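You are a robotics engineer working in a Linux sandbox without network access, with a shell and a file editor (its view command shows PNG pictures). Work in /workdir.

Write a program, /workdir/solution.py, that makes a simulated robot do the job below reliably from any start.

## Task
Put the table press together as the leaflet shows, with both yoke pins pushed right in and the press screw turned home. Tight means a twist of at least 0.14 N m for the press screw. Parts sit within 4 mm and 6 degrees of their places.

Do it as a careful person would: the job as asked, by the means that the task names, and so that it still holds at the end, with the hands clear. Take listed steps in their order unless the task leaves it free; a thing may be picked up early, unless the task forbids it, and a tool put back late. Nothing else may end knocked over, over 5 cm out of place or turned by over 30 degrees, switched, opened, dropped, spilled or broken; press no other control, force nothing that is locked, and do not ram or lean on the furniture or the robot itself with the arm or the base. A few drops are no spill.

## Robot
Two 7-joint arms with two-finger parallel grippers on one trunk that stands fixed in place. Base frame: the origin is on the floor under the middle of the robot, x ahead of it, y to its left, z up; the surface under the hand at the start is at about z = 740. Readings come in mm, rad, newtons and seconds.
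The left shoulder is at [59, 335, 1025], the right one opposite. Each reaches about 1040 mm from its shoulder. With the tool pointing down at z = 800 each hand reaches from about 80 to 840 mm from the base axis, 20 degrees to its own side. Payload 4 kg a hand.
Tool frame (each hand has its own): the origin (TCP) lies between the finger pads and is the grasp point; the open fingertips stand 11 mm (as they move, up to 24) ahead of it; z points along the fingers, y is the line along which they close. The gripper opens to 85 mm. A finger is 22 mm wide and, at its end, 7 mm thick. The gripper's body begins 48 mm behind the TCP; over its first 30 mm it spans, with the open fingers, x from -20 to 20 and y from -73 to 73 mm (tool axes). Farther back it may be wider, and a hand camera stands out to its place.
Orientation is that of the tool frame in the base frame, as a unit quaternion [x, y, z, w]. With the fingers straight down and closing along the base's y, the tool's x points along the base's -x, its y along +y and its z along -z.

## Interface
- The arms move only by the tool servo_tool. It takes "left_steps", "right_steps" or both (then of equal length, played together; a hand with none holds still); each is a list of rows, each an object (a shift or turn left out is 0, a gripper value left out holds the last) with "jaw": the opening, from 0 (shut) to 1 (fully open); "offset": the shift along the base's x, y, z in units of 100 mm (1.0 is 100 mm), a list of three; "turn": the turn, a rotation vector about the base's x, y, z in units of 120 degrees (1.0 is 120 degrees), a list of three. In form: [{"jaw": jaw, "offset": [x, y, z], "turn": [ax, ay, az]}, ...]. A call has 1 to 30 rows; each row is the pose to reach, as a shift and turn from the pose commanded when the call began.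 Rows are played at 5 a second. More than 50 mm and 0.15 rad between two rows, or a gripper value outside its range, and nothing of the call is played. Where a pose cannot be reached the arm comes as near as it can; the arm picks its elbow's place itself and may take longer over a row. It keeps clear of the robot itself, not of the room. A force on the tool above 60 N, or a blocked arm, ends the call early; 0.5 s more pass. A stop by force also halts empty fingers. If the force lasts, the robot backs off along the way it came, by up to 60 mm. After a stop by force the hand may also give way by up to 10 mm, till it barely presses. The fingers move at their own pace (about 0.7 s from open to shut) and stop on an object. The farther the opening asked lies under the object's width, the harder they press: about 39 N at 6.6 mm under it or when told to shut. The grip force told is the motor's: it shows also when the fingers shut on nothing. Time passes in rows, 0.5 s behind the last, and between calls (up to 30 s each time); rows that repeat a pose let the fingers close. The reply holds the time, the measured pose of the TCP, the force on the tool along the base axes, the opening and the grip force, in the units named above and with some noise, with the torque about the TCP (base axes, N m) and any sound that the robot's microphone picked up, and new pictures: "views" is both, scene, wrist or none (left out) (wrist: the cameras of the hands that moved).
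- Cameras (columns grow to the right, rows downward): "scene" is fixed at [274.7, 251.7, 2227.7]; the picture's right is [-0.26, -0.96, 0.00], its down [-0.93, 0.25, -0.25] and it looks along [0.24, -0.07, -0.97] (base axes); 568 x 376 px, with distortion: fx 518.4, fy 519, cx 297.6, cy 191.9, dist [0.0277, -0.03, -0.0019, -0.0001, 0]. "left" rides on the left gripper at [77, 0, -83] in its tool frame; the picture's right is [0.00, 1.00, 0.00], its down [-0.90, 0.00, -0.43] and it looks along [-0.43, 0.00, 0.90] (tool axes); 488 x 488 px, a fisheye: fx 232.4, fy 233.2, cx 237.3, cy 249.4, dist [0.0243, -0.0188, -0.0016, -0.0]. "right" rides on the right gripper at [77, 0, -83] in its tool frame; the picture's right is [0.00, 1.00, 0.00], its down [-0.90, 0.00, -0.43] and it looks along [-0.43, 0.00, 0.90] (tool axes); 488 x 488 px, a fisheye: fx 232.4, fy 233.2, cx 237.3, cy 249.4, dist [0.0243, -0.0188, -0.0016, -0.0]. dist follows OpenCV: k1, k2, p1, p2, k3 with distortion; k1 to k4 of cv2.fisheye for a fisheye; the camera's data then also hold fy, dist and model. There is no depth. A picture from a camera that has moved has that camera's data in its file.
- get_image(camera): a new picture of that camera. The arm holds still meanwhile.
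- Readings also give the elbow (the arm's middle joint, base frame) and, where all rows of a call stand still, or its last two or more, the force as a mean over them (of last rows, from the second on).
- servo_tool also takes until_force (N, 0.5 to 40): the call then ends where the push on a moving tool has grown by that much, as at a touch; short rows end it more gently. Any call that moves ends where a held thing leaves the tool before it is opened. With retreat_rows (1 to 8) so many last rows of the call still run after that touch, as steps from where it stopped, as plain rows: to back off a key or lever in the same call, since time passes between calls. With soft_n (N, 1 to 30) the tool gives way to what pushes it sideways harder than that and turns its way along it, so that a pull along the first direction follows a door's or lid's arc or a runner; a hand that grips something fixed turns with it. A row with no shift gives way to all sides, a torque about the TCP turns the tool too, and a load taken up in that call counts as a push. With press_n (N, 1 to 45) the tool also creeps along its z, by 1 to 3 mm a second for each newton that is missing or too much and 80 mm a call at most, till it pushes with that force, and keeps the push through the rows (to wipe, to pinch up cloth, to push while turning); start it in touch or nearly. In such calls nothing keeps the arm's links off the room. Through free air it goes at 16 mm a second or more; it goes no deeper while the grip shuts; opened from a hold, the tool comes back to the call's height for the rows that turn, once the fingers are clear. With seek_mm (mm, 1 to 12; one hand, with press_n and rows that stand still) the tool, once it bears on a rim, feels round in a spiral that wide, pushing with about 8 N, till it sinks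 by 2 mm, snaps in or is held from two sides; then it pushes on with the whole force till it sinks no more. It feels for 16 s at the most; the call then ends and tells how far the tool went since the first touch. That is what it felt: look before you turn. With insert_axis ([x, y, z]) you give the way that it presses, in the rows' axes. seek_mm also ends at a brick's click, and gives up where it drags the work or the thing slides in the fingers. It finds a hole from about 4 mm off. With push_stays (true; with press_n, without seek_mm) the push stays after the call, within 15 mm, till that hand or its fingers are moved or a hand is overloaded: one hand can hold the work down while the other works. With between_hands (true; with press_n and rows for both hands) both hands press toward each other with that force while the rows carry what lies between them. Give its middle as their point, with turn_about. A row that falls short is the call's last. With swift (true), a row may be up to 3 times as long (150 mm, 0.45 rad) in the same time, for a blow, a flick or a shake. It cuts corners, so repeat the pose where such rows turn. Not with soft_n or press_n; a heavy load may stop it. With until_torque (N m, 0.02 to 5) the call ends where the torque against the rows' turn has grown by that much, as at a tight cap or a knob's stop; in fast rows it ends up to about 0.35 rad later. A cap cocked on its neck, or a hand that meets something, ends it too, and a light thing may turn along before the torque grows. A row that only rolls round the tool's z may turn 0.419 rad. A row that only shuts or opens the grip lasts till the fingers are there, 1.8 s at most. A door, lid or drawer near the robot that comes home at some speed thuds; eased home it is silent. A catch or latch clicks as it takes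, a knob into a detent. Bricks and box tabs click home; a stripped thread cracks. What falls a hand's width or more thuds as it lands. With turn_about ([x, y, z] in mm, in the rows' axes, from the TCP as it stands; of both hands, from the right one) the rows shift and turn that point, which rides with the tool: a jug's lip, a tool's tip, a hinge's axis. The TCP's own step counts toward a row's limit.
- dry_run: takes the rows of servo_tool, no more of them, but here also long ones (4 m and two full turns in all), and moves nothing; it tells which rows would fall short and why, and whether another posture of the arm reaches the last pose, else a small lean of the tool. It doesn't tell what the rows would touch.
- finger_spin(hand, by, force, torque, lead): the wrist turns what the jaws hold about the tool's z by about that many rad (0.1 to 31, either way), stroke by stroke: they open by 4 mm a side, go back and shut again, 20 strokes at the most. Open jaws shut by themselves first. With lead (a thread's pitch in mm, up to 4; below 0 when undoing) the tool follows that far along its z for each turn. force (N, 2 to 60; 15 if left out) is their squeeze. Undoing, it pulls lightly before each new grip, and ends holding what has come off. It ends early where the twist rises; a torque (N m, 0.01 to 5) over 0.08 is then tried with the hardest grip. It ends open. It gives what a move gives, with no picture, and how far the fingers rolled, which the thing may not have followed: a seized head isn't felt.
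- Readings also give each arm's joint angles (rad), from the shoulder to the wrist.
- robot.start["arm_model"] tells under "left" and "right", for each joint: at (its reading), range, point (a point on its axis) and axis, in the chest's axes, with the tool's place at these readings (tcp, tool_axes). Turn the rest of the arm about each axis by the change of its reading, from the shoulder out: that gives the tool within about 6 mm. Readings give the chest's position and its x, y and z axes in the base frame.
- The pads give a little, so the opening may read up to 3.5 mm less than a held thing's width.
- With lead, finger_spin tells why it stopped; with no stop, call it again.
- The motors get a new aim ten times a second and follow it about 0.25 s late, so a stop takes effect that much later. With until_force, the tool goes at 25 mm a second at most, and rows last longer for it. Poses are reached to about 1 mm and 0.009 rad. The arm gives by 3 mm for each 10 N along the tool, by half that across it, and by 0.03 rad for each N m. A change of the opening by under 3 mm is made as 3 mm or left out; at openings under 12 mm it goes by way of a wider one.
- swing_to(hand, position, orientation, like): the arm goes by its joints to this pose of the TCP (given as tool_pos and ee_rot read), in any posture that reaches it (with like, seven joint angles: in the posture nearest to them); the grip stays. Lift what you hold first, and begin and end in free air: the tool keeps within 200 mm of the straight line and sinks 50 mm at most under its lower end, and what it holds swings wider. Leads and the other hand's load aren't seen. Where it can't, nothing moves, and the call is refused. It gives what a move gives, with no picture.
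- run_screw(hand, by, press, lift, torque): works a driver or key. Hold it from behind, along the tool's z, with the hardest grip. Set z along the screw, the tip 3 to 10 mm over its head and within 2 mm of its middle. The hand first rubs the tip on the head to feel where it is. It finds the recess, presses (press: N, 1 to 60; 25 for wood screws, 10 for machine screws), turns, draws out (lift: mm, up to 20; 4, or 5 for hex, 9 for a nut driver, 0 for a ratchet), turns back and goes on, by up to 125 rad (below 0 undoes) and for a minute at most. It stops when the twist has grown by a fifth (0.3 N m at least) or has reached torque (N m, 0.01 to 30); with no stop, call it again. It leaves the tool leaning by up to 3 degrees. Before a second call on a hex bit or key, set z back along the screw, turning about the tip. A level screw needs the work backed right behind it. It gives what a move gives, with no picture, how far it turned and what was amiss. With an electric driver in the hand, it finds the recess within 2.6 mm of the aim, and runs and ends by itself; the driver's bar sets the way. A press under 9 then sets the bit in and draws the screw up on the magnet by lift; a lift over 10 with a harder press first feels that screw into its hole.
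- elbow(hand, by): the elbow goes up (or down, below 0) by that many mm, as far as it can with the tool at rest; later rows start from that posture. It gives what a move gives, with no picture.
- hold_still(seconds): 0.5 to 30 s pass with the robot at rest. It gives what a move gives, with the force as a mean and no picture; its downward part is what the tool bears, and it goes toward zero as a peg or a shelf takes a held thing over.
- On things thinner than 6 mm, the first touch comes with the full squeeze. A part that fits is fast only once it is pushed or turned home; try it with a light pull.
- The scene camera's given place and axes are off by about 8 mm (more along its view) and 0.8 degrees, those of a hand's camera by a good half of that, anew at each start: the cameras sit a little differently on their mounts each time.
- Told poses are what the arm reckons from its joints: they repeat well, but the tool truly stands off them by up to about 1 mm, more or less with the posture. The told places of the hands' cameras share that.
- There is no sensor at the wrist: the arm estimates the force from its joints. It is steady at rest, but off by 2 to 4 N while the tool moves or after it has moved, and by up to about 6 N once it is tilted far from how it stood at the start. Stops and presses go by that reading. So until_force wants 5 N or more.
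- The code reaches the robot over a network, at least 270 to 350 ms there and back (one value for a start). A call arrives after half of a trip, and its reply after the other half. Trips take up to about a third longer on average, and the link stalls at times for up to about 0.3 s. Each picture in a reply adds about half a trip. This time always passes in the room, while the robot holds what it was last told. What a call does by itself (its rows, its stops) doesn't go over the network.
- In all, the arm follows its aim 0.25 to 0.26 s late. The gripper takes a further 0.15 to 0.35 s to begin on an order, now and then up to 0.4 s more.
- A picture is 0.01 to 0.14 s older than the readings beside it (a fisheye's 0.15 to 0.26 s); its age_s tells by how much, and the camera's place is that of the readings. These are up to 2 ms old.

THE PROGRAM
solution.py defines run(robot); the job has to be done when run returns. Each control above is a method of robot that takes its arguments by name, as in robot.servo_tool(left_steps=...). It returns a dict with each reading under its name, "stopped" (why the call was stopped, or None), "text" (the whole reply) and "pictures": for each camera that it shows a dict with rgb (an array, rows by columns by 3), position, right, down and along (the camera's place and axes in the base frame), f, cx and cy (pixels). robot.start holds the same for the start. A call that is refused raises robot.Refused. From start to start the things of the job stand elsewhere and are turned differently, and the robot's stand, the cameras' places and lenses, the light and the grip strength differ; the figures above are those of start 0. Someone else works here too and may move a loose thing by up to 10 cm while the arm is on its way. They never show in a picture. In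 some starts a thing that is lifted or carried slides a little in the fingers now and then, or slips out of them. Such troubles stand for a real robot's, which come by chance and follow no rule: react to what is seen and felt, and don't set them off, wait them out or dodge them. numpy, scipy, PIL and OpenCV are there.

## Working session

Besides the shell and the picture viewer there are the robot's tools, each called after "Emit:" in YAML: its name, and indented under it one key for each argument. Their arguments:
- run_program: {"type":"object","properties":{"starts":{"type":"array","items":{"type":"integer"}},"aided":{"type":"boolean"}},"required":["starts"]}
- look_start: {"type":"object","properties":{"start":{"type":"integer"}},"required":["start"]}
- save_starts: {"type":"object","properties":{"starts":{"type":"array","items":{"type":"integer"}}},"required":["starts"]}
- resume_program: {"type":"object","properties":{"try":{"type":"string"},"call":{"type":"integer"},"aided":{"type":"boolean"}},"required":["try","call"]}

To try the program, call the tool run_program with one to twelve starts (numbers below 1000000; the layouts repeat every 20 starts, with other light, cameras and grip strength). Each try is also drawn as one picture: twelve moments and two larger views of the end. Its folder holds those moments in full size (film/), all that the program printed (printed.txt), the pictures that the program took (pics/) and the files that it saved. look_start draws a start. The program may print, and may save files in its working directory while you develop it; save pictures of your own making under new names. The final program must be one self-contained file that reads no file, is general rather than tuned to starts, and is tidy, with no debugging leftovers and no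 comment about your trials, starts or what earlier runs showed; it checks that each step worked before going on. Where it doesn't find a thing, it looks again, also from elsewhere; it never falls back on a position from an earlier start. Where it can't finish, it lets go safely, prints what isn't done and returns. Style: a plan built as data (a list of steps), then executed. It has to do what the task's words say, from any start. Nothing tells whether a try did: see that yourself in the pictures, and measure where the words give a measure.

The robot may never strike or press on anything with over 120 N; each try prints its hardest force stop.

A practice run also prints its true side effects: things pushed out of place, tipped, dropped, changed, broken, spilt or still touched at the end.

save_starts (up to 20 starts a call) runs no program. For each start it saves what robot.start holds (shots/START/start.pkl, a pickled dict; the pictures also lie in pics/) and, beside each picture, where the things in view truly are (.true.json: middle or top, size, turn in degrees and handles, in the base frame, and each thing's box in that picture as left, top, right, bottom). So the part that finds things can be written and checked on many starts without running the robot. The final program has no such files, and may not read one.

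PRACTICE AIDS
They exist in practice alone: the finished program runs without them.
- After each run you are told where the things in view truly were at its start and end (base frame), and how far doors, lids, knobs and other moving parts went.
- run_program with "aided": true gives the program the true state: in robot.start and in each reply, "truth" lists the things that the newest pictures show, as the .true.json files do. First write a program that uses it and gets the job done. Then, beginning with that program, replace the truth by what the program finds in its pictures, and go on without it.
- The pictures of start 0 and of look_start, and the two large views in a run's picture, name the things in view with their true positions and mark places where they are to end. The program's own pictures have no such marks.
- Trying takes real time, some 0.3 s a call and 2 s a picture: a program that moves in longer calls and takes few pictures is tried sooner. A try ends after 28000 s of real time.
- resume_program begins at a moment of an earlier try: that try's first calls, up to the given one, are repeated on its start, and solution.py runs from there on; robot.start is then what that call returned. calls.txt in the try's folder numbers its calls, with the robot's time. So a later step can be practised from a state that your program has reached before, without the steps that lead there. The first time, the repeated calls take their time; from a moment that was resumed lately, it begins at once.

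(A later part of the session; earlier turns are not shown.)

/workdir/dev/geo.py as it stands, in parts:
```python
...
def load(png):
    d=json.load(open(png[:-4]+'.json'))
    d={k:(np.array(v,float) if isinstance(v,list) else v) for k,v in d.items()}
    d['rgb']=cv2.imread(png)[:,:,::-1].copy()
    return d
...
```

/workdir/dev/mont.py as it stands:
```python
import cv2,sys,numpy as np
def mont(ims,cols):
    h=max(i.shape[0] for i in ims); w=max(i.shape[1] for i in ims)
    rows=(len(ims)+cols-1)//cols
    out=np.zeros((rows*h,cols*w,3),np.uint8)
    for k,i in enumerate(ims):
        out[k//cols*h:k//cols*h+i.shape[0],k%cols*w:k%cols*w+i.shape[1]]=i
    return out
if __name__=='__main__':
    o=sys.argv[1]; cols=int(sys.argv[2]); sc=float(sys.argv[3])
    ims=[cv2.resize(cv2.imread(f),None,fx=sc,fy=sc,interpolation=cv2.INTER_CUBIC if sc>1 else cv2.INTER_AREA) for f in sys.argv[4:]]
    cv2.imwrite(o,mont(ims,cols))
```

View /workdir/v/a.png

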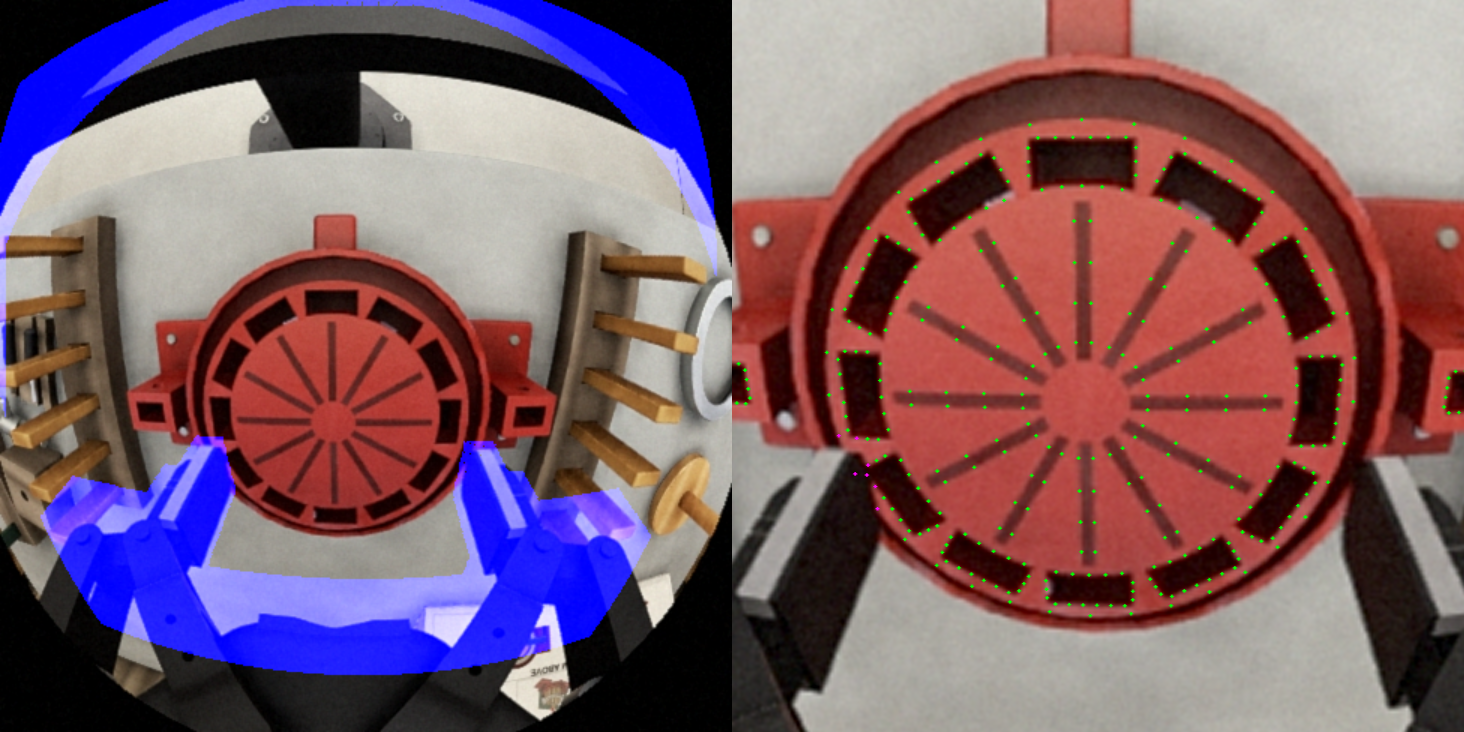

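```bash
cd /workdir; ls; ls src dev runs; cat dev/build.sh; cat src/10_geometry.py src/20_chain.py
```

```text
__pycache__
dev
pics
runs
shots
solution.py
src
start0
v
dev:
build.sh
core.py
devtools.py
explib.py
fit0.py
fit1.py
geo.py
kin.py
ld.py
mont.py
mount17.pkl
mount2.pkl
off.py
t_core.py

runs:
002_start7
003_start7
004_start17
004_start2
005_start2

src:
10_geometry.py
20_chain.py
30_vision.py
40_hand.py
50_base.py
#!/bin/bash
# build.sh [dev main]
cd /workdir; cat src/[0-9]*.py > dev/core.py
if [ -n "$1" ]; then cat src/[0-9]*.py dev/devtools.py "$1" > solution.py; else cat src/[0-9]*.py > solution.py; fi
python3 -m py_compile solution.py
"""Puts the table press together: staves, hoop, plate, yoke, pins and screw.

Lengths are in mm and angles in degrees unless a name says otherwise.
A pose is a 4 x 4 matrix in the robot's base frame.
"""
import itertools
from dataclasses import dataclass, field

import cv2
import numpy as np
from scipy.ndimage import map_coordinates
from scipy.optimize import least_squares, linear_sum_assignment
from scipy.spatial.transform import Rotation


class Failed(Exception):
    """A step did not work."""


# ---------------------------------------------------------------- geometry

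X, Y, Z = np.eye(3)


def unit(v):
    v = np.asarray(v, float)
    return v / (np.linalg.norm(v, axis=-1, keepdims=True) + 1e-12)


def length(v):
    return float(np.linalg.norm(v))


def wrap(angle, period=360.0):
    return (angle + period / 2) % period - period / 2


def rotation(rotvec):
    return cv2.Rodrigues(np.asarray(rotvec, float))[0]


def rotvec(matrix):
    return Rotation.from_matrix(matrix).as_rotvec()


def pose(position=(0, 0, 0), axes=None):
    result = np.eye(4)
    result[:3, 3] = position
    if axes is not None:
        result[:3, :3] = axes
    return result


def shift(x=0.0, y=0.0, z=0.0):
    return pose((x, y, z))


def turn(axis, angle):
    return pose(axes=rotation(np.radians(angle) * np.asarray(axis, float)))


def flat(x, y, z, yaw=0.0):
    """An upright pose."""
    return shift(x, y, z) @ turn(Z, yaw)


def frame(position, x_hint, z_axis):
    """The pose with this z axis, and with its x axis as near the hint as can be."""
    z_axis = unit(z_axis)
    y_axis = unit(np.cross(z_axis, x_hint))
    return pose(position, np.column_stack([np.cross(y_axis, z_axis), y_axis, z_axis]))


def inverse(p):
    return pose(-p[:3, 3] @ p[:3, :3], p[:3, :3].T)


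def apply(p, points):
    return np.asarray(points, float) @ p[:3, :3].T + p[:3, 3]


def nudged(p, step):
    """The pose shifted by step[:3] and turned by step[3:], both in its own axes."""
    return p @ pose(step[:3], rotation(np.radians(step[3:])))


def gap(a, b):
    """Distance and angle between two poses."""
    return length(a[:3, 3] - b[:3, 3]), np.degrees(length(rotvec(a[:3, :3].T @ b[:3, :3])))


def heading(v):
    return float(np.degrees(np.arctan2(v[1], v[0])))


def angle_between(a, b):
    return float(np.degrees(np.arccos(np.clip(unit(a) @ unit(b), -1, 1))))


FINGERS_DOWN = turn(Y, 180)


def tool_pose(position, yaw=0.0, lean=(0.0, 0.0)):
    """Fingers down, camera looking toward yaw, then the fingertips leant toward lean (x, y)."""
    return shift(*position) @ turn(np.array([lean[1], -lean[0], 0.0]), 1) @ turn(Z, yaw) @ FINGERS_DOWN


def yaw_and_lean(p):
    """The inverse of tool_pose."""
    lean = unit(p[:2, 2]) * angle_between(p[:3, 2], -Z)
    upright = turn(np.array([lean[1], -lean[0], 0.0]), -1) @ p
    return heading(-upright[:3, 0]), lean


# ---------------------------------------------------------------- the arms

WRIST_BEHIND_TCP = 309.5
EASY_REACH = (300.0, 712.0)


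class Chain:
    """One arm's kinematics, to foresee which moves it can make."""

    def __init__(self, start, name):
        model = start["arm_model"][name]
        chest = pose(start["chest position"], np.array(start["chest axes"]).T)
        self.zero = np.array(model["at"])
        self.low, self.high = np.array(model["range"]).T
        self.points = apply(chest, model["point"])
        self.axes = unit(np.array(model["axis"]) @ chest[:3, :3].T)
        self.tool = chest @ frame(model["tcp"], model["tool_axes"][0], model["tool_axes"][2])
        self.shoulder = np.array([*self.points[0][:2], self.points[1][2]])

    def forward(self, joints):
        """The tool's pose, and each joint's point and axis."""
        axes, origin = np.eye(3), np.zeros(3)
        points, directions = np.empty((7, 3)), np.empty((7, 3))
        for i in range(7):
            points[i] = axes @ self.points[i] + origin
            directions[i] = axes @ self.axes[i]
            axes = axes @ rotation(self.axes[i] * (joints[i] - self.zero[i]))
            origin = points[i] - axes @ self.points[i]
        return pose(origin, axes) @ self.tool, points, directions

    def follow(self, joints, poses):
        """The joint angles along a row of near poses; None if the arm cannot follow."""
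        joints, track = np.array(joints, float), []
        for goal in poses:
            for _ in range(8):
                tool, points, axes = self.forward(joints)
                error = np.r_[(goal[:3, 3] - tool[:3, 3]) / 300, rotvec(goal[:3, :3] @ tool[:3, :3].T)]
                if length(error) < 0.004:
                    break
                jacobian = np.vstack([np.cross(axes, tool[:3, 3] - points).T / 300, axes.T])
                joints = joints + jacobian.T @ np.linalg.solve(jacobian @ jacobian.T + 1e-3 * np.eye(6), error)
            else:
                return None
            track.append(joints)
        return np.array(track)

    def room(self, joints):
        """How far, in rad, the joints stay from their ends."""
        return float(np.minimum(joints - self.low, self.high - joints).min())

    def strain(self, tool):
        """By how many mm a pose lies outside the arm's easy reach."""
        wrist = tool[:3, 3] - WRIST_BEHIND_TCP * tool[:3, 2]
        distance = length(wrist - self.shoulder)
        return max(0.0, distance - EASY_REACH[1], EASY_REACH[0] - distance)

    def swivel(self, joints):
        """The elbow's angle from straight up, about the line from shoulder to wrist."""
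        points = self.forward(joints)[1]
        line = unit(points[5] - self.shoulder)
        up = unit(Z - line * line[2])
        elbow = points[3] - self.shoulder
        return float(np.degrees(np.arctan2(np.cross(up, elbow) @ line, up @ elbow)))
```

```bash
cd /workdir; cat src/30_vision.py
```

```text
# ---------------------------------------------------------------- pictures

def fingertip(opening):
    """How far the fingertips stand ahead of the TCP."""
    return 24.5 - 57.0 * (1 - np.sqrt(1 - ((opening / 2 - 5) / 57.0) ** 2))


def finger_boxes(opening):
    """The gripper as boxes (low corner, high corner) in the tool frame."""
    half, tip = opening / 2, fingertip(opening)
    side = [((-11, half, tip - 38), (11, half + 7.5, tip)),
            ((-9, half, tip - 38), (9, half + 14, tip - 14)),
            ((-19, half + 1, -85), (19, half + 34, tip - 37)),
            ((-19, half - 12, -85), (19, 63 + opening / 8, tip - 50))]
    mirrored = [((lo[0], -hi[1], lo[2]), (hi[0], -lo[1], hi[2])) for lo, hi in side]
    return np.array(side + mirrored + [((-20, -44, -150), (20, 44, -46))], float)


def rays_hit_boxes(eye, points, boxes):
    """For each point, whether a box stands between it and the eye."""
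    way = (points - eye)[:, None, :]
    way = np.where(np.abs(way) < 1e-9, 1e-9, way)
    a, b = (boxes[:, 0] - eye) / way, (boxes[:, 1] - eye) / way
    enter, leave = np.minimum(a, b).max(-1), np.maximum(a, b).min(-1)
    return ((enter < leave) & (enter < 1) & (leave > 0)).any(-1)


class View:
    """A picture of a hand camera, with the pose of the tool that carried it."""

    def __init__(self, picture, tool, opening, mount):
        self.rgb = np.asarray(picture["rgb"], np.float32)
        self.tool, self.opening, self.mount = tool, opening, mount
        self.told = inverse(tool) @ frame(picture["position"], picture["right"], picture["along"])
        self.focal = np.array([picture["f"], picture.get("fy", picture["f"])])
        self.centre = np.array([picture["cx"], picture["cy"]])
        self.bend = np.asarray(picture["dist"], float)
        self.middle = (np.array(self.rgb.shape[1::-1]) - 1) / 2

    def camera(self, offset=None):
        """The camera's pose, with its mount's offset (mm and degrees) put right."""
        return self.tool @ nudged(self.told, self.mount.offset if offset is None else offset)

    @property
    def eye(self):
        return self.camera()[:3, 3]

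    def pixels(self, local):
        """Where points given in the camera's own axes appear."""
        radius = np.hypot(local[..., 0], local[..., 1]) + 1e-9
        angle = np.arctan2(radius, local[..., 2])
        bent = angle * np.polyval([*self.bend[3::-1], 1.0], angle * angle)
        return local[..., :2] * (bent / radius)[..., None] * self.focal + self.centre

    def project(self, points):
        return self.pixels(apply(inverse(self.camera()), points))

    def shows(self, points, margin=1.5):
        """Which points lie in the picture and not behind the gripper."""
        points = np.asarray(points, float)
        row, to_tool = points.reshape(-1, 3), inverse(self.tool)
        boxes = finger_boxes(self.opening) + margin * np.array([[-1], [1]])
        hidden = rays_hit_boxes(apply(to_tool, self.eye), apply(to_tool, row), boxes)
        uv = self.project(row)
        inside = (np.abs(uv - self.middle) < self.middle - 4).all(-1)
        inside &= np.linalg.norm((uv - self.centre) / self.focal, axis=-1) < 1.07
        return (inside & ~hidden).reshape(points.shape[:-1])

    def colours(self, uv):
        """The white-balanced colours at these pixels."""
        row = uv.reshape(-1, 2)
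        planes = [map_coordinates(self.rgb[..., c], row.T[::-1], order=3, mode="nearest", prefilter=False)
                  for c in range(3)]
        return np.stack(planes, -1).reshape(*uv.shape[:-1], 3) * self.mount.balance

    def chart(self, grid):
        """The picture laid onto a grid of points, and where it really shows them."""
        uv = self.project(grid).astype(np.float32)
        coarse = self.shows(grid[::3, ::3], margin=3).astype(np.float32)
        seen = cv2.resize(coarse, grid.shape[1::-1]) > 0.99
        return cv2.remap(self.rgb, uv[..., 0], uv[..., 1], cv2.INTER_LINEAR) * self.mount.balance, seen


@dataclass
class Mount:
    """What is learnt about a hand camera during the job."""
    offset: np.ndarray = field(default_factory=lambda: np.zeros(6))
    balance: np.ndarray = field(default_factory=lambda: np.ones(3, np.float32))


def level_grid(xs, ys, z, step):
    """Points on a level plane; columns follow x and rows follow y."""
    x, y = np.meshgrid(np.arange(xs[0], xs[1], step), np.arange(ys[0], ys[1], step))
    return np.stack([x, y, np.full(x.shape, float(z))], -1)


def grid_around(centre, radius, z, step):
    return level_grid((centre[0] - radius, centre[0] + radius), (centre[1] - radius, centre[1] + radius), z, step)


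def stencil_axes(radius, step, yaw):
    """Along and across coordinates of a square stencil that is turned by yaw."""
    n = int(radius / step)
    y, x = np.mgrid[-n:n + 1, -n:n + 1] * step
    c, s = np.cos(np.radians(yaw)), np.sin(np.radians(yaw))
    return x * c + y * s, y * c - x * s


def contrast_stencil(inside, outside):
    """Mean of the inside less mean of the outside."""
    return (inside / inside.sum() - outside / outside.sum()).astype(np.float32)


def best_match(image, grid, stencils):
    """Score, point and key of the stencil that suits the image best."""
    best = (-np.inf, None, None)
    for key, stencil in stencils:
        scores = cv2.filter2D(image.astype(np.float32), -1, stencil, borderType=cv2.BORDER_CONSTANT)
        at = np.unravel_index(scores.argmax(), scores.shape)
        if scores[at] > best[0]:
            best = (float(scores[at]), grid[at], key)
    return best


def ramp(value, low, high):
    return np.clip((value - low) / (high - low), 0, 1)


def redness(rgb):
    r, g = rgb[..., 0], rgb[..., 1]
    return ramp((r - g) / (r + g + 12), 0.3, 0.42)


def bright_red(rgb):
    return rgb[..., 0] / 100


def oakness(rgb):
    r, g, b = rgb[..., 0], rgb[..., 1], rgb[..., 2]
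    return ramp((g - b) / (g + b + 14), 0.13, 0.24) * ramp((r - g) / (r + g + 12), 0.5, 0.38) * ramp(r - g, 0, 8)


def greenness(rgb):
    r, g = rgb[..., 0], rgb[..., 1]
    return ramp((g - r) / (g + r + 12), 0.02, 0.08)


# ---------------------------------------------------------------- fitting outlines to pictures
# An outline is an array with a row for each edge point: the point, the edge's direction,
# and the direction in which the part's own colour lies.

def straight_edge(a, b, inward, spacing=4.0, trim=2.0):
    a, b = np.asarray(a, float), np.asarray(b, float)
    span = length(b - a)
    count = max(1, int((span - 2 * trim) / spacing) + 1)
    along = np.linspace(trim, span - trim, count) if count > 1 else np.array([span / 2])
    direction = (b - a) / span
    return np.hstack([a + along[:, None] * direction, np.tile([*direction, *inward], (count, 1))])


def round_edge(radius, z, angles, inward=-1.0):
    c, s = np.cos(np.radians(angles)), np.sin(np.radians(angles))
    zero = np.zeros_like(c)
    return np.column_stack([radius * c, radius * s, zero + z, -s, c, zero, inward * c, inward * s, zero])


def rectangle_edges(half_x, half_y, z, inward=-1.0, spacing=4.0):
    return np.vstack([straight_edge((s * half_x, -half_y, z), (s * half_x, half_y, z), inward * s * X, spacing)
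                      for s in (1, -1)] +
                     [straight_edge((-half_x, s * half_y, z), (half_x, s * half_y, z), inward * s * Y, spacing)
                      for s in (1, -1)])


def moved(p, outline):
    return np.hstack([apply(p, outline[:, :3]), outline[:, 3:6] @ p[:3, :3].T, outline[:, 6:] @ p[:3, :3].T])


def box_outline(eye, low, high, spacing=4.0):
    """The edges of a box that stand against the background."""
    corners, edges = np.array([low, high], float), []
    facing = [[eye[k] < low[k], eye[k] > high[k]] for k in range(3)]
    for along in range(3):
        j, k = (along + 1) % 3, (along + 2) % 3
        for side_j, side_k in itertools.product((0, 1), repeat=2):
            if facing[j][side_j] != facing[k][side_k]:
                a, inward = np.zeros(3), np.zeros(3)
                a[j], a[k] = corners[side_j, j], corners[side_k, k]
                inward[j], inward[k] = 1 - 2 * side_j, 1 - 2 * side_k
                b = a.copy()
                a[along], b[along] = corners[:, along]
                edges.append(straight_edge(a, b, inward, spacing))
    return np.vstack(edges)


def cylinder_outline(eye, radius, low, high, ends=(True, True), spacing=3.0):
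    """The edges of a cylinder about the z axis that stand against the background."""
    toward = heading(eye)
    half = np.degrees(np.arccos(min(1.0, radius / max(length(eye[:2]), 1e-6))))
    edges = [np.zeros((0, 9))]
    if half > 5:
        for side in (toward - half, toward + half):
            out = turn(Z, side)[:3, 0]
            edges.append(straight_edge(radius * out + low * Z, radius * out + high * Z, -out, spacing))
    angles = np.arange(0, 360, min(30.0, np.degrees(spacing / radius)))
    near = np.abs(wrap(angles - toward)) < half
    for wanted, z, sign in ((ends[0], low, -1), (ends[1], high, 1)):
        if wanted:
            rim = round_edge(radius, z, angles[~near if (eye[2] - z) * sign > 0 else near])
            rim[:, 8] = -sign
            edges.append(rim)
    return np.vstack(edges)


@dataclass
class Marks:
    """Where a picture shows the points of an outline."""
    points: np.ndarray
    uv: np.ndarray
    normals: np.ndarray
    expected: int

    def misses(self, view, to_camera):
        return ((view.pixels(apply(to_camera, self.points)) - self.uv) * self.normals).sum(-1)


def find_edges(view, part, outline, reach, tint, camera=None):
    """Looks up to reach pixels to both sides of each outline point for the real edge."""
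    outline = outline[view.shows(apply(part, outline[:, :3]))]
    to_camera = inverse(view.camera() if camera is None else camera) @ part
    uv, ahead, inside = (view.pixels(apply(to_camera, outline[:, :3] + 0.1 * step))
                         for step in (0.0, outline[:, 3:6], outline[:, 6:]))
    along = unit(ahead - uv)
    normals = along[:, ::-1] * [-1, 1]
    normals = normals * np.where(((inside - uv) * normals).sum(-1) < 0, -1, 1)[:, None]
    steps = np.arange(-reach - 2, reach + 2.01, 0.25)
    line = uv[:, None] + steps[:, None] * normals[:, None]
    profile = sum(view.colours(line + k * along[:, None]) for k in (-1, 0, 1)) / 3
    light = (profile.clip(0) / 255) ** 1.6
    slope = np.linalg.norm(light[:, 11:-5] - light[:, 5:-11], axis=-1)
    steps = steps[8:-8]
    score = slope * np.exp(-0.5 * (steps / (1.2 * reach)) ** 2)
    usable = np.linalg.norm(profile[:, 11:-5] - profile[:, 5:-11], axis=-1) > 5
    if tint is not None:
        own = tint(profile)
        change = own[:, 16:] - own[:, :-16]
        score, usable = score * np.clip(change, 0, 0.7), usable & (change > 0.08)
    usable[:, 1:-1] &= (slope[:, 1:-1] >= slope[:, :-2]) & (slope[:, 1:-1] >= slope[:, 2:])
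    usable[:, [0, -1]] = False
    found = usable.any(-1)
    rows = np.flatnonzero(found)
    peak = np.where(usable, score, -1).argmax(-1)[found]
    a, b, c = (slope[rows, peak + k] for k in (-1, 0, 1))
    offset = steps[peak] + 0.25 * (a - c) / (2 * (a - 2 * b + c) - 1e-12)
    return Marks(outline[found, :3], uv[found] + offset[:, None] * normals[found], normals[found], len(outline))


def robust_solve(misses, spread, start, scale):
    """Gauss-Newton on pixel misses that heeds outliers little, with a prior of this spread about zero."""
    value, spread = np.array(start, float), np.asarray(spread, float)
    free = np.flatnonzero(spread > 0)
    for _ in range(5):
        now = misses(value)
        slopes = np.column_stack([(misses(value + 0.01 * np.eye(len(value))[k]) - now) / 0.01 for k in free])
        weighted = slopes.T / (1 + (now / scale) ** 2)
        prior = 1 / spread[free] ** 2
        value[free] -= np.linalg.solve(weighted @ slopes + np.diag(prior), weighted @ now + prior * value[free])
    return value


@dataclass
class Fit:
    pose: np.ndarray
    share: float        # of the outline's points in view, those that were found in their place
    count: int          # how many these are


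def fit_outline(views, model, guess, spread, tint=None, reaches=(4, 2.5, 1.5), carried=False):
    """Fits a part's pose to pictures. model(eye) gives its outline as seen from a point in its own frame.

    spread tells how far the guess may be off along and about the part's axes.
    A carried part's pose is given and returned in the frame of the tool that took the pictures.
    """
    step = np.zeros(6)
    holders = [view.tool if carried else np.eye(4) for view in views]
    cameras = [inverse(view.camera()) @ holder for view, holder in zip(views, holders)]
    for reach in reaches:
        parts = [holder @ nudged(guess, step) for holder in holders]
        marks = [find_edges(view, part, model(apply(inverse(part), view.eye)), reach, tint)
                 for view, part in zip(views, parts)]

        def misses(trial):
            part = nudged(guess, trial)
            return np.concatenate([m.misses(v, c @ part) for m, v, c in zip(marks, views, cameras)])

        step = robust_solve(misses, spread, step, reach / 3.5)
    count = int((np.abs(misses(step)) < 0.8).sum())
    return Fit(nudged(guess, step), count / max(1, sum(m.expected for m in marks)), count)
```

```bash
cd /workdir; cat src/40_hand.py src/50_base.py; cat dev/off.py
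```

```text
# ---------------------------------------------------------------- a hand

FULL_OPENING = 85.0
CAMERA_IN_TOOL = np.array([77.0, 0.0, -83.0])
ROW_TURN = 8.0
MAX_ROWS = 30


def straight_path(start, goal, step):
    """Poses from start to goal, no more than a row apart."""
    distance, angle = gap(start, goal)
    count = max(1, int(np.ceil(max(distance / step, angle / ROW_TURN))))
    swing = rotvec(goal[:3, :3] @ start[:3, :3].T)
    return [pose(start[:3, 3] + (goal[:3, 3] - start[:3, 3]) * share, rotation(swing * share) @ start[:3, :3])
            for share in np.arange(1, count + 1) / count]


def turning_path(start, goal, windings, step):
    """Like straight_path, but the yaw takes so many extra full turns on the way."""
    (yaw, lean), (goal_yaw, goal_lean) = yaw_and_lean(start), yaw_and_lean(goal)
    spin = wrap(goal_yaw - yaw) + 360 * windings
    tilt = length(goal_lean - lean)
    angle = np.hypot(spin, tilt) + abs(spin) * 0.1 * (max(length(lean), length(goal_lean)) > 15)
    count = max(1, int(np.ceil(max(gap(start, goal)[0] / step, angle / (ROW_TURN - 0.8)))))
    return [tool_pose(start[:3, 3] + (goal[:3, 3] - start[:3, 3]) * share, yaw + spin * share,
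                      lean + (goal_lean - lean) * share) for share in np.arange(1, count + 1) / count]


def raised(p, height):
    return shift(z=max(0.0, height - p[2, 3])) @ p


class Hand:
    """One arm with its gripper and camera."""

    def __init__(self, robot, name):
        self.robot, self.name = robot, name
        self.side = 1 if name == "left" else -1
        self.chain = Chain(robot.start, name)
        self.mount = Mount()
        self.read(robot.start)

    def read(self, reply):
        def reading(key):
            return np.array(reply[f"{self.name}_{key}"], float)
        self.pose = pose(reading("tool_pos"), Rotation.from_quat(reading("ee_rot")).as_matrix())
        self.force, self.moment = reading("ft_force"), reading("moment")
        self.opening, self.joints = float(reading("grip_width")), reading("joint angles")
        self.reply = reply
        return reply["stopped"]

    @property
    def at(self):
        return self.pose[:3, 3]

    def call(self, control, **arguments):
        return self.read(getattr(self.robot, control)(hand=self.name, **arguments))

    def play(self, poses, opening=None, **options):
        """Plays poses as rows. Returns why the arm stopped early, or None."""
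        while poses:
            count = next((i for i, p in enumerate(poses[:MAX_ROWS]) if gap(self.pose, p)[1] > 170), MAX_ROWS)
            rows = [{"offset": ((p[:3, 3] - self.at) / 100).tolist(),
                     "turn": (rotvec(p[:3, :3] @ self.pose[:3, :3].T) / np.radians(120)).tolist()}
                    for p in poses[:count]]
            if opening is not None:
                rows[0]["jaw"] = float(np.clip(opening / FULL_OPENING, 0, 1))
            stopped = self.read(self.robot.servo_tool(**{f"{self.name}_steps": rows}, **options))
            reached, poses = poses[:count][-1], poses[count:]
            if stopped:
                return stopped
            if poses:
                if gap(self.pose, reached)[0] > 15 or gap(self.pose, reached)[1] > 6:
                    return "fell short"
                poses = straight_path(self.pose, poses[0], 45) + poses[1:]
        return None

    def move(self, *goals, step=40.0, opening=None, rest=0, **options):
        """Goes straight through the goals, step mm a row."""
        path, last = [], self.pose
        for goal in goals:
            path += straight_path(last, goal, step)
            last = goal
        return self.play(path + [last] * rest, opening, **options)

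    def settle(self, goal, within=0.15):
        """Goes to a near pose and corrects what the arm falls short by."""
        for _ in range(3):
            distance, angle = gap(self.pose, goal)
            if distance < within and angle < within / 2:
                break
            self.move(goal, step=20.0, rest=1)

    def set_opening(self, opening):
        self.play([self.pose] * 2, opening)
        self.play([self.pose])

    def route(self, goal, height, step=40.0, start=None):
        """A path up to this height, across and down to the goal, with its joint angles; None if there is none."""
        tool, joints = start or (self.pose, self.joints)
        top, over = raised(tool, height), raised(goal, height)
        up = straight_path(tool, top, step) if top[2, 3] > tool[2, 3] + 1 else []
        down = straight_path(over, goal, step) if over[2, 3] > goal[2, 3] + 1 else []
        spin = wrap(yaw_and_lean(goal)[0] - yaw_and_lean(tool)[0])
        options = []
        for windings in (0, -1, 1):
            if abs(joints[6] - self.side * 0.85 * np.radians(spin + 360 * windings)) > 4.2:
                continue
            path = up + turning_path(top, over, windings, step) + down
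            track = self.chain.follow(joints, path)
            if track is not None and self.chain.room(track) > min(0.06, self.chain.room(joints) - 0.02):
                options.append((min(self.chain.room(track[-1]), 0.3) - 0.001 * len(path), windings, path, track))
        return max(options)[2:] if options else None

    def posture(self, goal):
        """Joint angles for a pose, with the elbow up and a little outward; None if out of reach."""
        seed = np.array([-0.2, 0.5, -0.6, 1.5, 0.3, 1.2, 0.0])
        tool = self.chain.forward(seed)[0]
        tracks = [self.chain.follow(seed, turning_path(tool, goal, windings, 60.0)) for windings in (0, -1, 1)]
        ends = [track[-1] for track in tracks if track is not None]
        joints = min(ends, key=lambda end: abs(end[6]), default=None)
        if joints is None:
            return None
        for _ in range(40):
            error = self.side * self.chain.swivel(joints) + 12 + 9 * joints[6]
            if abs(error) < 3:
                break
            tool, points, axes = self.chain.forward(joints)
            idle = np.linalg.svd(np.vstack([np.cross(axes, tool[:3, 3] - points).T / 300, axes.T]))[2][-1]
            trials = [joints + sign * 0.08 * idle for sign in (1, -1)]
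            trial = min(trials, key=lambda q: abs(self.side * self.chain.swivel(q) + 12 + 9 * q[6]))
            track = self.chain.follow(trial, [goal])
            if track is None:
                break
            joints = track[-1]
        return joints if self.chain.room(joints) > 0.05 else None

    def swing(self, goal):
        """Goes to a pose high in free air, into the usual posture."""
        joints = self.posture(goal)
        if joints is None:
            raise Failed(f"the {self.name} arm cannot reach {goal[:3, 3].round()}")
        self.call("swing_to", position=goal[:3, 3].tolist(), like=joints.tolist(),
                  orientation=Rotation.from_matrix(goal[:3, :3]).as_quat().tolist())

    def travel(self, goal, height, opening=None, step=40.0):
        """Goes to a pose by way of a safe height."""
        for attempt in range(3):
            found = self.route(goal, height, step)
            if found is None or attempt == 2:
                self.move(raised(self.pose, height), step=step)
                self.swing(raised(goal, height + 50) if self.posture(raised(goal, height + 50)) is not None
                           else raised(goal, height))
                stopped = self.move(raised(goal, height), goal, step=step, opening=opening)
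            else:
                stopped = self.play(found[0], opening)
            distance, angle = gap(self.pose, goal)
            if distance < 5 and angle < 3:
                return
            if stopped and "force" in str(stopped):
                break
        raise Failed(f"the {self.name} hand did not get to {goal[:3, 3].round()}")

    def look(self):
        """A picture of this hand's camera, taken at rest."""
        self.read(self.robot.get_image(camera=self.name))
        return View(self.reply["pictures"][self.name], self.pose, self.opening, self.mount)

    def outward(self, point):
        """The level direction from the shoulder to a point."""
        return unit((np.asarray(point) - self.chain.shoulder)[:2])

    def viewpoint(self, target, yaw, distance, lean=(0.0, 0.0), off_axis=15.0):
        """A pose from which the camera sees the target, leaning outward as far as the reach needs."""
        sight = turn(Y, -off_axis)[:3, 2]
        for extra in range(0, 70, 4):
            tool = tool_pose((0, 0, 0), yaw, np.asarray(lean) + extra * self.outward(target))
            tool = shift(*(target - apply(tool, CAMERA_IN_TOOL + distance * sight))) @ tool
            if self.chain.strain(tool) == 0:
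                break
        return tool


# ---------------------------------------------------------------- the press base

TABLE = 740.0
FLOOR_TOP = TABLE + 66.6        # the slotted floor of the press
SOCKET_TOP = TABLE + 61.6
SOCKET_Y = 116.0
SOCKET_HALF = (12.6, 16.6)
SLOT_RADIUS = 64.0
WORK_AREA = ((220.0, 960.0), (-560.0, 800.0))


def floor_outline():
    """Slots, grooves and socket mouths. The base's frame lies on its floor, x away from the spout."""
    slot = [straight_edge((69.9, -13.4, 0), (69.9, 13.4, 0), X, trim=2.5),
            round_edge(57.8, 0, np.linspace(-10, 10, 5)), round_edge(74.3, 0, np.linspace(-10, 10, 3))]
    for s in (1, -1):
        slot += [straight_edge((58, s * 13.4, 0), (69.9, s * 13.4, 0), s * Y, 3.0, 2.5),
                 straight_edge((12, s * 2.05, 0), (54, s * 2.05, 0), s * Y, 10.0, 5.0)]
    mouth = rectangle_edges(6.6, 10.6, SOCKET_TOP - FLOOR_TOP, inward=1.0, spacing=3.0)
    return np.vstack([moved(turn(Z, 30 * k), np.vstack(slot)) for k in range(12)] +
                     [moved(shift(y=s * SOCKET_Y), mouth) for s in (1, -1)])


FLOOR_OUTLINE = floor_outline()


def slot_pose(base, number):
    """The middle of a slot's mouth, with y pointing outward."""
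    return base @ turn(Z, 30 * number - 90) @ shift(y=SLOT_RADIUS)


def spot_base(views):
    """The rough middle of the round red floor."""
    grid = level_grid(*WORK_AREA, FLOOR_TOP, 3.0)
    along, across = stencil_axes(130, 3.0, 0)
    radius = np.hypot(along, across)
    disc = [(0, contrast_stencil(radius < 78, (radius > 105) & (radius < 130) & (np.abs(across) < 90)))]
    charts = [view.chart(grid) for view in views]
    score, point, _ = max((best_match(redness(rgb) * seen, grid, disc) for rgb, seen in charts), key=lambda m: m[0])
    return point if score > 0.4 else None


def match_floor(view, near):
    """The base's pose in one picture, by the pattern of its slots."""
    grid = grid_around(near, 125, FLOOR_TOP, 1.0)
    rgb, seen = view.chart(grid)
    stencils = []
    for yaw in range(-14, 16, 2):
        along, across = stencil_axes(75, 1.0, yaw)
        radius, angle = np.hypot(along, across), np.radians(wrap(np.degrees(np.arctan2(across, along)), 30))
        slots = (radius > 58) & (radius * np.cos(angle) < 70) & (radius * np.abs(np.sin(angle)) < 13.4)
        stencils.append((yaw, contrast_stencil((radius > 50) & (radius < 74) & ~slots, slots)))
    _, point, yaw = best_match(np.clip(rgb[..., 0] - rgb[..., 1], 0, None) * seen, grid, stencils)
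    return fit_outline([view], lambda eye: FLOOR_OUTLINE, flat(*point, yaw), (9, 9, 9, 2, 2, 3), bright_red,
                       reaches=(5, 3, 2, 1.5))


def calibrate(views, near):
    """Finds the offset of a camera's mount and the base's pose from pictures taken from several sides."""
    fits = [(view, match_floor(view, near)) for view in views]
    fits = [(view, fit) for view, fit in fits if fit.share > 0.6 and fit.count > 150]
    if len(fits) < 3:
        return None
    marks = [(view, find_edges(view, fit.pose, FLOOR_OUTLINE, 1.5, bright_red)) for view, fit in fits]
    guess = flat(*np.mean([fit.pose[:2, 3] for _, fit in fits], 0), FLOOR_TOP, heading(fits[0][1].pose[:3, 0]))

    def base_of(values):
        return nudged(guess, np.array([values[6], values[7], 0, 0, 0, values[8]]))

    def misses(values):
        return np.concatenate([m.misses(view, inverse(view.camera(values[:6])) @ base_of(values))
                               for view, m in marks] + [0.1 * values[:3], values[3:6]])

    best = least_squares(misses, np.zeros(9), loss="soft_l1", f_scale=0.4)
    if np.median(np.abs(best.fun)) > 0.6:
        return None
    views[0].mount.offset = best.x[:6]
    return base_of(best.x)


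def balance_white(views, base):
    """Sets a camera's white balance by the grey table around the base."""
    grid = grid_around(base[:3, 3] + 100 * X, 200, TABLE, 4.0)
    views[0].mount.balance = np.ones(3, np.float32)
    colours = np.vstack([rgb[seen] for rgb, seen in (view.chart(grid) for view in views)])
    colours = colours[(np.ptp(colours, axis=1) < 0.3 * colours.max(1)) & (colours.max(1) < 250) & (colours.min(1) > 40)]
    if len(colours) > 100:
        grey = np.median(colours / colours.mean(1, keepdims=True), 0)
        views[0].mount.balance = (1 / grey).astype(np.float32)
import sys; sys.path.insert(0,'/workdir/dev')
from core import *
import core, pickle, time
from mont import mont
np.set_printoptions(suppress=True,precision=2,linewidth=200)
def save(f,im): cv2.imwrite(f,np.ascontiguousarray(np.clip(im,0,255).astype(np.uint8)[:,:,::-1]))
def oldlog(f,M=None):
    M=M or {'left':Mount(),'right':Mount()}; out=[]
    for e in pickle.load(open(f,'rb')):
        v=View(e['pic'],pose(e['p'],e['R']),e['w'],M[e['hand']]); v.name=e['name']; v.hand=e['hand']; out.append(v)
    return out,M
def draw(view,items,k=3,box=None,g=.8):
    "items: list of (pose, model or outline)"
    im=cv2.resize(255*(view.rgb/255)**g,None,fx=k,fy=k,interpolation=cv2.INTER_CUBIC).clip(0,255).astype(np.uint8); allp=[]
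    for i,(p,m) in enumerate(items):
        o=m(apply(inverse(p),view.eye)) if callable(m) else m
        P=apply(p,o[:,:3]); uv=view.project(P); ok=view.shows(P); allp.append(uv)
        for q,s in zip(uv,ok): cv2.circle(im,tuple(int(round(16*((a+.5)*k-.5))) for a in q),20,[(0,255,0),(0,255,255),(255,255,0)][i%3] if s else (255,0,255),-1,cv2.LINE_AA,4)
    if box:
        c=np.vstack(allp); c=((c.min(0)+c.max(0))/2*k).astype(int); h=box*k//2; im=np.pad(im,((h,h),(h,h),(0,0))); c=np.clip(c,0,488*k-1); im=im[c[1]:c[1]+2*h,c[0]:c[0]+2*h]
    return im
```

View /workdir/start0/pics/000_scene.png

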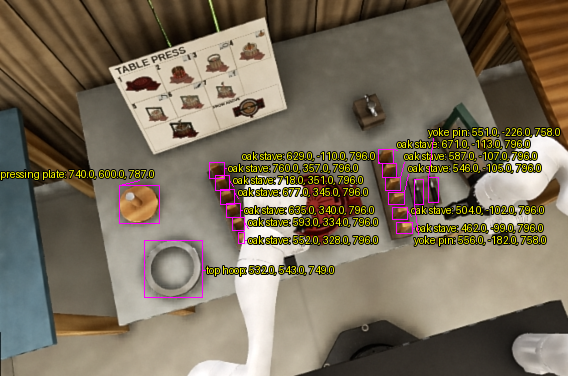

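```bash
cd /workdir; cat dev/mont.py; cat dev/explib.py | head -80; python3 - <<'E'
import json
d=json.load(open('shots/3/pics/000_scene.true.json'))
print(json.dumps(d)[:2500])
E
ls runs/005_start2 runs/005_start2/*|head -60; ls v | head -100
```

```text
import cv2,sys,numpy as np
def mont(ims,cols):
    h=max(i.shape[0] for i in ims); w=max(i.shape[1] for i in ims)
    rows=(len(ims)+cols-1)//cols
    out=np.zeros((rows*h,cols*w,3),np.uint8)
    for k,i in enumerate(ims):
        out[k//cols*h:k//cols*h+i.shape[0],k%cols*w:k%cols*w+i.shape[1]]=i
    return out
if __name__=='__main__':
    o=sys.argv[1]; cols=int(sys.argv[2]); sc=float(sys.argv[3])
    ims=[cv2.resize(cv2.imread(f),None,fx=sc,fy=sc,interpolation=cv2.INTER_CUBIC if sc>1 else cv2.INTER_AREA) for f in sys.argv[4:]]
    cv2.imwrite(o,mont(ims,cols))
import numpy as np, time
from scipy.spatial.transform import Rotation as Rot
def Rz(d): return Rot.from_euler('z',d,degrees=True).as_matrix()
def Ry(d): return Rot.from_euler('y',d,degrees=True).as_matrix()
def Rx(d): return Rot.from_euler('x',d,degrees=True).as_matrix()
DOWN=np.diag([-1.,1,-1])
CAMP=np.array([77.,0,-83]); 
class Arm:
    def __init__(s,robot,hand):
        s.r=robot; s.h=hand; s.take(robot.start); s.cp=s.p.copy(); s.cR=s.R.copy()
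    def take(s,o):
        s.o=o; h=s.h
        s.p=np.array(o[h+'_tool_pos'],float); s.R=Rot.from_quat(o[h+'_ee_rot']).as_matrix()
        s.F=np.array(o[h+'_ft_force']); s.w=o[h+'_grip_width']; s.q=np.array(o[h+'_joint angles'])
    def go(s,p=None,R=None,jaw=None,step=40,rstep=0.14,hold=1,views=None,say=False,**kw):
        p=s.cp if p is None else np.array(p,float); R=s.cR if R is None else R
        d=p-s.cp; rv=Rot.from_matrix(R@s.cR.T).as_rotvec()
        n=max(1,int(np.ceil(max(np.linalg.norm(d)/step,np.linalg.norm(rv)/rstep))))
        fr=[(i+1)/n for i in range(n)]+[1.]*hold; done=0
        while fr:
            part,fr=fr[:30],fr[30:]
            rows=[dict(offset=list(d*(f-done)/100),turn=list(rv*(f-done)/np.radians(120))) for f in part]
            if jaw is not None:
                for r in rows: r['jaw']=jaw/85.
            a={s.h+'_steps':rows}; a.update(kw)
            if views and not fr: a['views']=views
            o=s.r.servo_tool(**a); done=part[-1]; s.take(o)
            if o['stopped']: break
        e=np.linalg.norm(s.p-p); er=np.degrees(Rot.from_matrix(s.R@R.T).magnitude())
        if say: print(o['text'])
        if o['stopped'] or e>3 or er>2:
            print('!!',s.h,'stopped',o['stopped'],'err',round(e,1),round(er,1),'want',p.round(1),'at',s.p,s.q); s.cp=s.p.copy(); s.cR=s.R.copy()
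        else: s.cp=p; s.cR=R
        return o
    def view(s,cam,yaw=0,pitch=0,name=''):
        "camera at cam; pitch>0 tilts the fingers forward"
        R=Rz(yaw)@Ry(-pitch)@DOWN
        s.go(np.array(cam,float)-R@CAMP,R,hold=2)
        o=s.r.get_image(camera=s.h); print(name,s.h,s.p,s.q); return o
import pickle
LOG=[]
def shot(a,name):
    o=a.r.get_image(camera=a.h); LOG.append(dict(name=name,hand=a.h,pic=o['pictures'][a.h],p=a.p,R=a.R,q=a.q,w=a.w)); pickle.dump(LOG,open('log.pkl','wb')); return o
def aim(a,target,dist,yaw,pitch,roll=0,name='',off=0):
    R=Rz(yaw)@Rx(roll)@Ry(-pitch)@DOWN
    al=R@Ry(off)@np.array([-0.43,0,0.9]); al/=np.linalg.norm(al)
    cam=np.array(target)-al*dist
    a.go(cam-R@CAMP,R,hold=3); return shot(a,name)
{"time_s": 0.0, "things": [{"name": "oak stave", "centre": [540.0, 389.0, 796.0], "size": [26.0, 11.0, 100.0], "yaw": -99.0, "tilt": 0, "foot_top_z": [746.0, 846.0], "box": [273, 243, 284, 257]}, {"name": "oak stave", "centre": [582.0, 383.0, 796.0], "size": [26.0, 11.0, 100.0], "yaw": -99.0, "tilt": 0, "foot_top_z": [746.0, 846.0], "box": [265, 231, 276, 245]}, {"name": "oak stave", "centre": [623.0, 376.0, 796.0], "size": [26.0, 11.0, 100.0], "yaw": -99.0, "tilt": 0, "foot_top_z": [746.0, 846.0], "box": [256, 219, 267, 234]}, {"name": "oak stave", "centre": [665.0, 369.0, 796.0], "size": [26.0, 11.0, 100.0], "yaw": -99.0, "tilt": 0, "foot_top_z": [746.0, 846.0], "box": [247, 208, 259, 222]}, {"name": "oak stave", "centre": [706.0, 363.0, 796.0], "size": [26.0, 11.0, 100.0], "yaw": -99.0, "tilt": 0, "foot_top_z": [746.0, 846.0], "box": [239, 196, 251, 211]}, {"name": "oak stave", "centre": [747.0, 356.0, 796.0], "size": [26.0, 11.0, 100.0], "yaw": -99.0, "tilt": 0, "foot_top_z": [746.0, 846.0], "box": [230, 185, 244, 201]}, {"name":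 "oak stave", "centre": [479.0, 1.0, 796.0], "size": [26.0, 11.0, 100.0], "yaw": -101.0, "tilt": 0, "foot_top_z": [746.0, 846.0]}, {"name": "oak stave", "centre": [520.0, -8.0, 796.0], "size": [26.0, 11.0, 100.0], "yaw": -101.0, "tilt": 0, "foot_top_z": [746.0, 846.0], "box": [369, 152, 383, 170]}, {"name": "oak stave", "centre": [561.0, -16.0, 796.0], "size": [26.0, 11.0, 100.0], "yaw": -101.0, "tilt": 0, "foot_top_z": [746.0, 846.0], "box": [361, 141, 374, 160]}, {"name": "oak stave", "centre": [603.0, -24.0, 796.0], "size": [26.0, 11.0, 100.0], "yaw": -101.0, "tilt": 0, "foot_top_z": [746.0, 846.0], "box": [353, 131, 365, 150]}, {"name": "oak stave", "centre": [644.0, -32.0, 796.0], "size": [26.0, 11.0, 100.0], "yaw": -101.0, "tilt": 0, "foot_top_z": [746.0, 846.0], "box": [345, 121, 357, 141]}, {"name": "oak stave", "centre": [685.0, -40.0, 796.0], "size": [26.0, 11.0, 100.0], "yaw": -101.0, "tilt": 0, "foot_top_z": [746.0, 846.0], "box": [337, 111, 348, 130]}, {"name": "yoke pin", "centre": [540.0, -126.0, 758.0], "size": [16.0, 16.0, 72.0], "yaw": -87.0, "tilt": 90, "foot_top_z": [750.0, 766.0], "box": [383, 131, 402, 147]}, {"name": "yoke pin", "centre": [542.0, -170.0, 758.0], "size": [16.0, 16.0, 72.0], "yaw": -87.0, "tilt": 90, "foot_top_z": [750.0, 766.0], "box": [391, 122, 411, 138]}, {"name": "top hoop", "centre": [562.0, 552.0, 749.0], "size": [156.0, 156.0, 19.0], "yaw": -60.0, "tilt": 0, "foot_top_z": [740.0, 75
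runs/005_start2/calls.txt
runs/005_start2/film.png
runs/005_start2/log.pkl
runs/005_start2/printed.txt
runs/005_start2/solution.py

runs/005_start2:
calls.txt
film
film.png
log.pkl
pics
printed.txt
solution.py

runs/005_start2/film:
00_0s.png
01_10s.png
02_23s.png
03_37s.png
04_51s.png
05_65s.png
06_77s.png
07_91s.png
08_104s.png
09_123s.png
10_137s.png
11_150s.png

runs/005_start2/pics:
000_left.json
000_left.png
000_right.json
000_right.png
000_scene.json
000_scene.png
003_right.json
003_right.png
006_right.json
006_right.png
009_right.json
009_right.png
011_right.json
011_right.png
014_right.json
014_right.png
016_right.json
016_right.png
019_right.json
019_right.png
021_right.json
021_right.png
024_right.json
024_right.png
029_right.json
029_right.png
032_right.json
032_right.png
034_right.json
034_right.png
a.png
b.png
t17.png
t2.png
```

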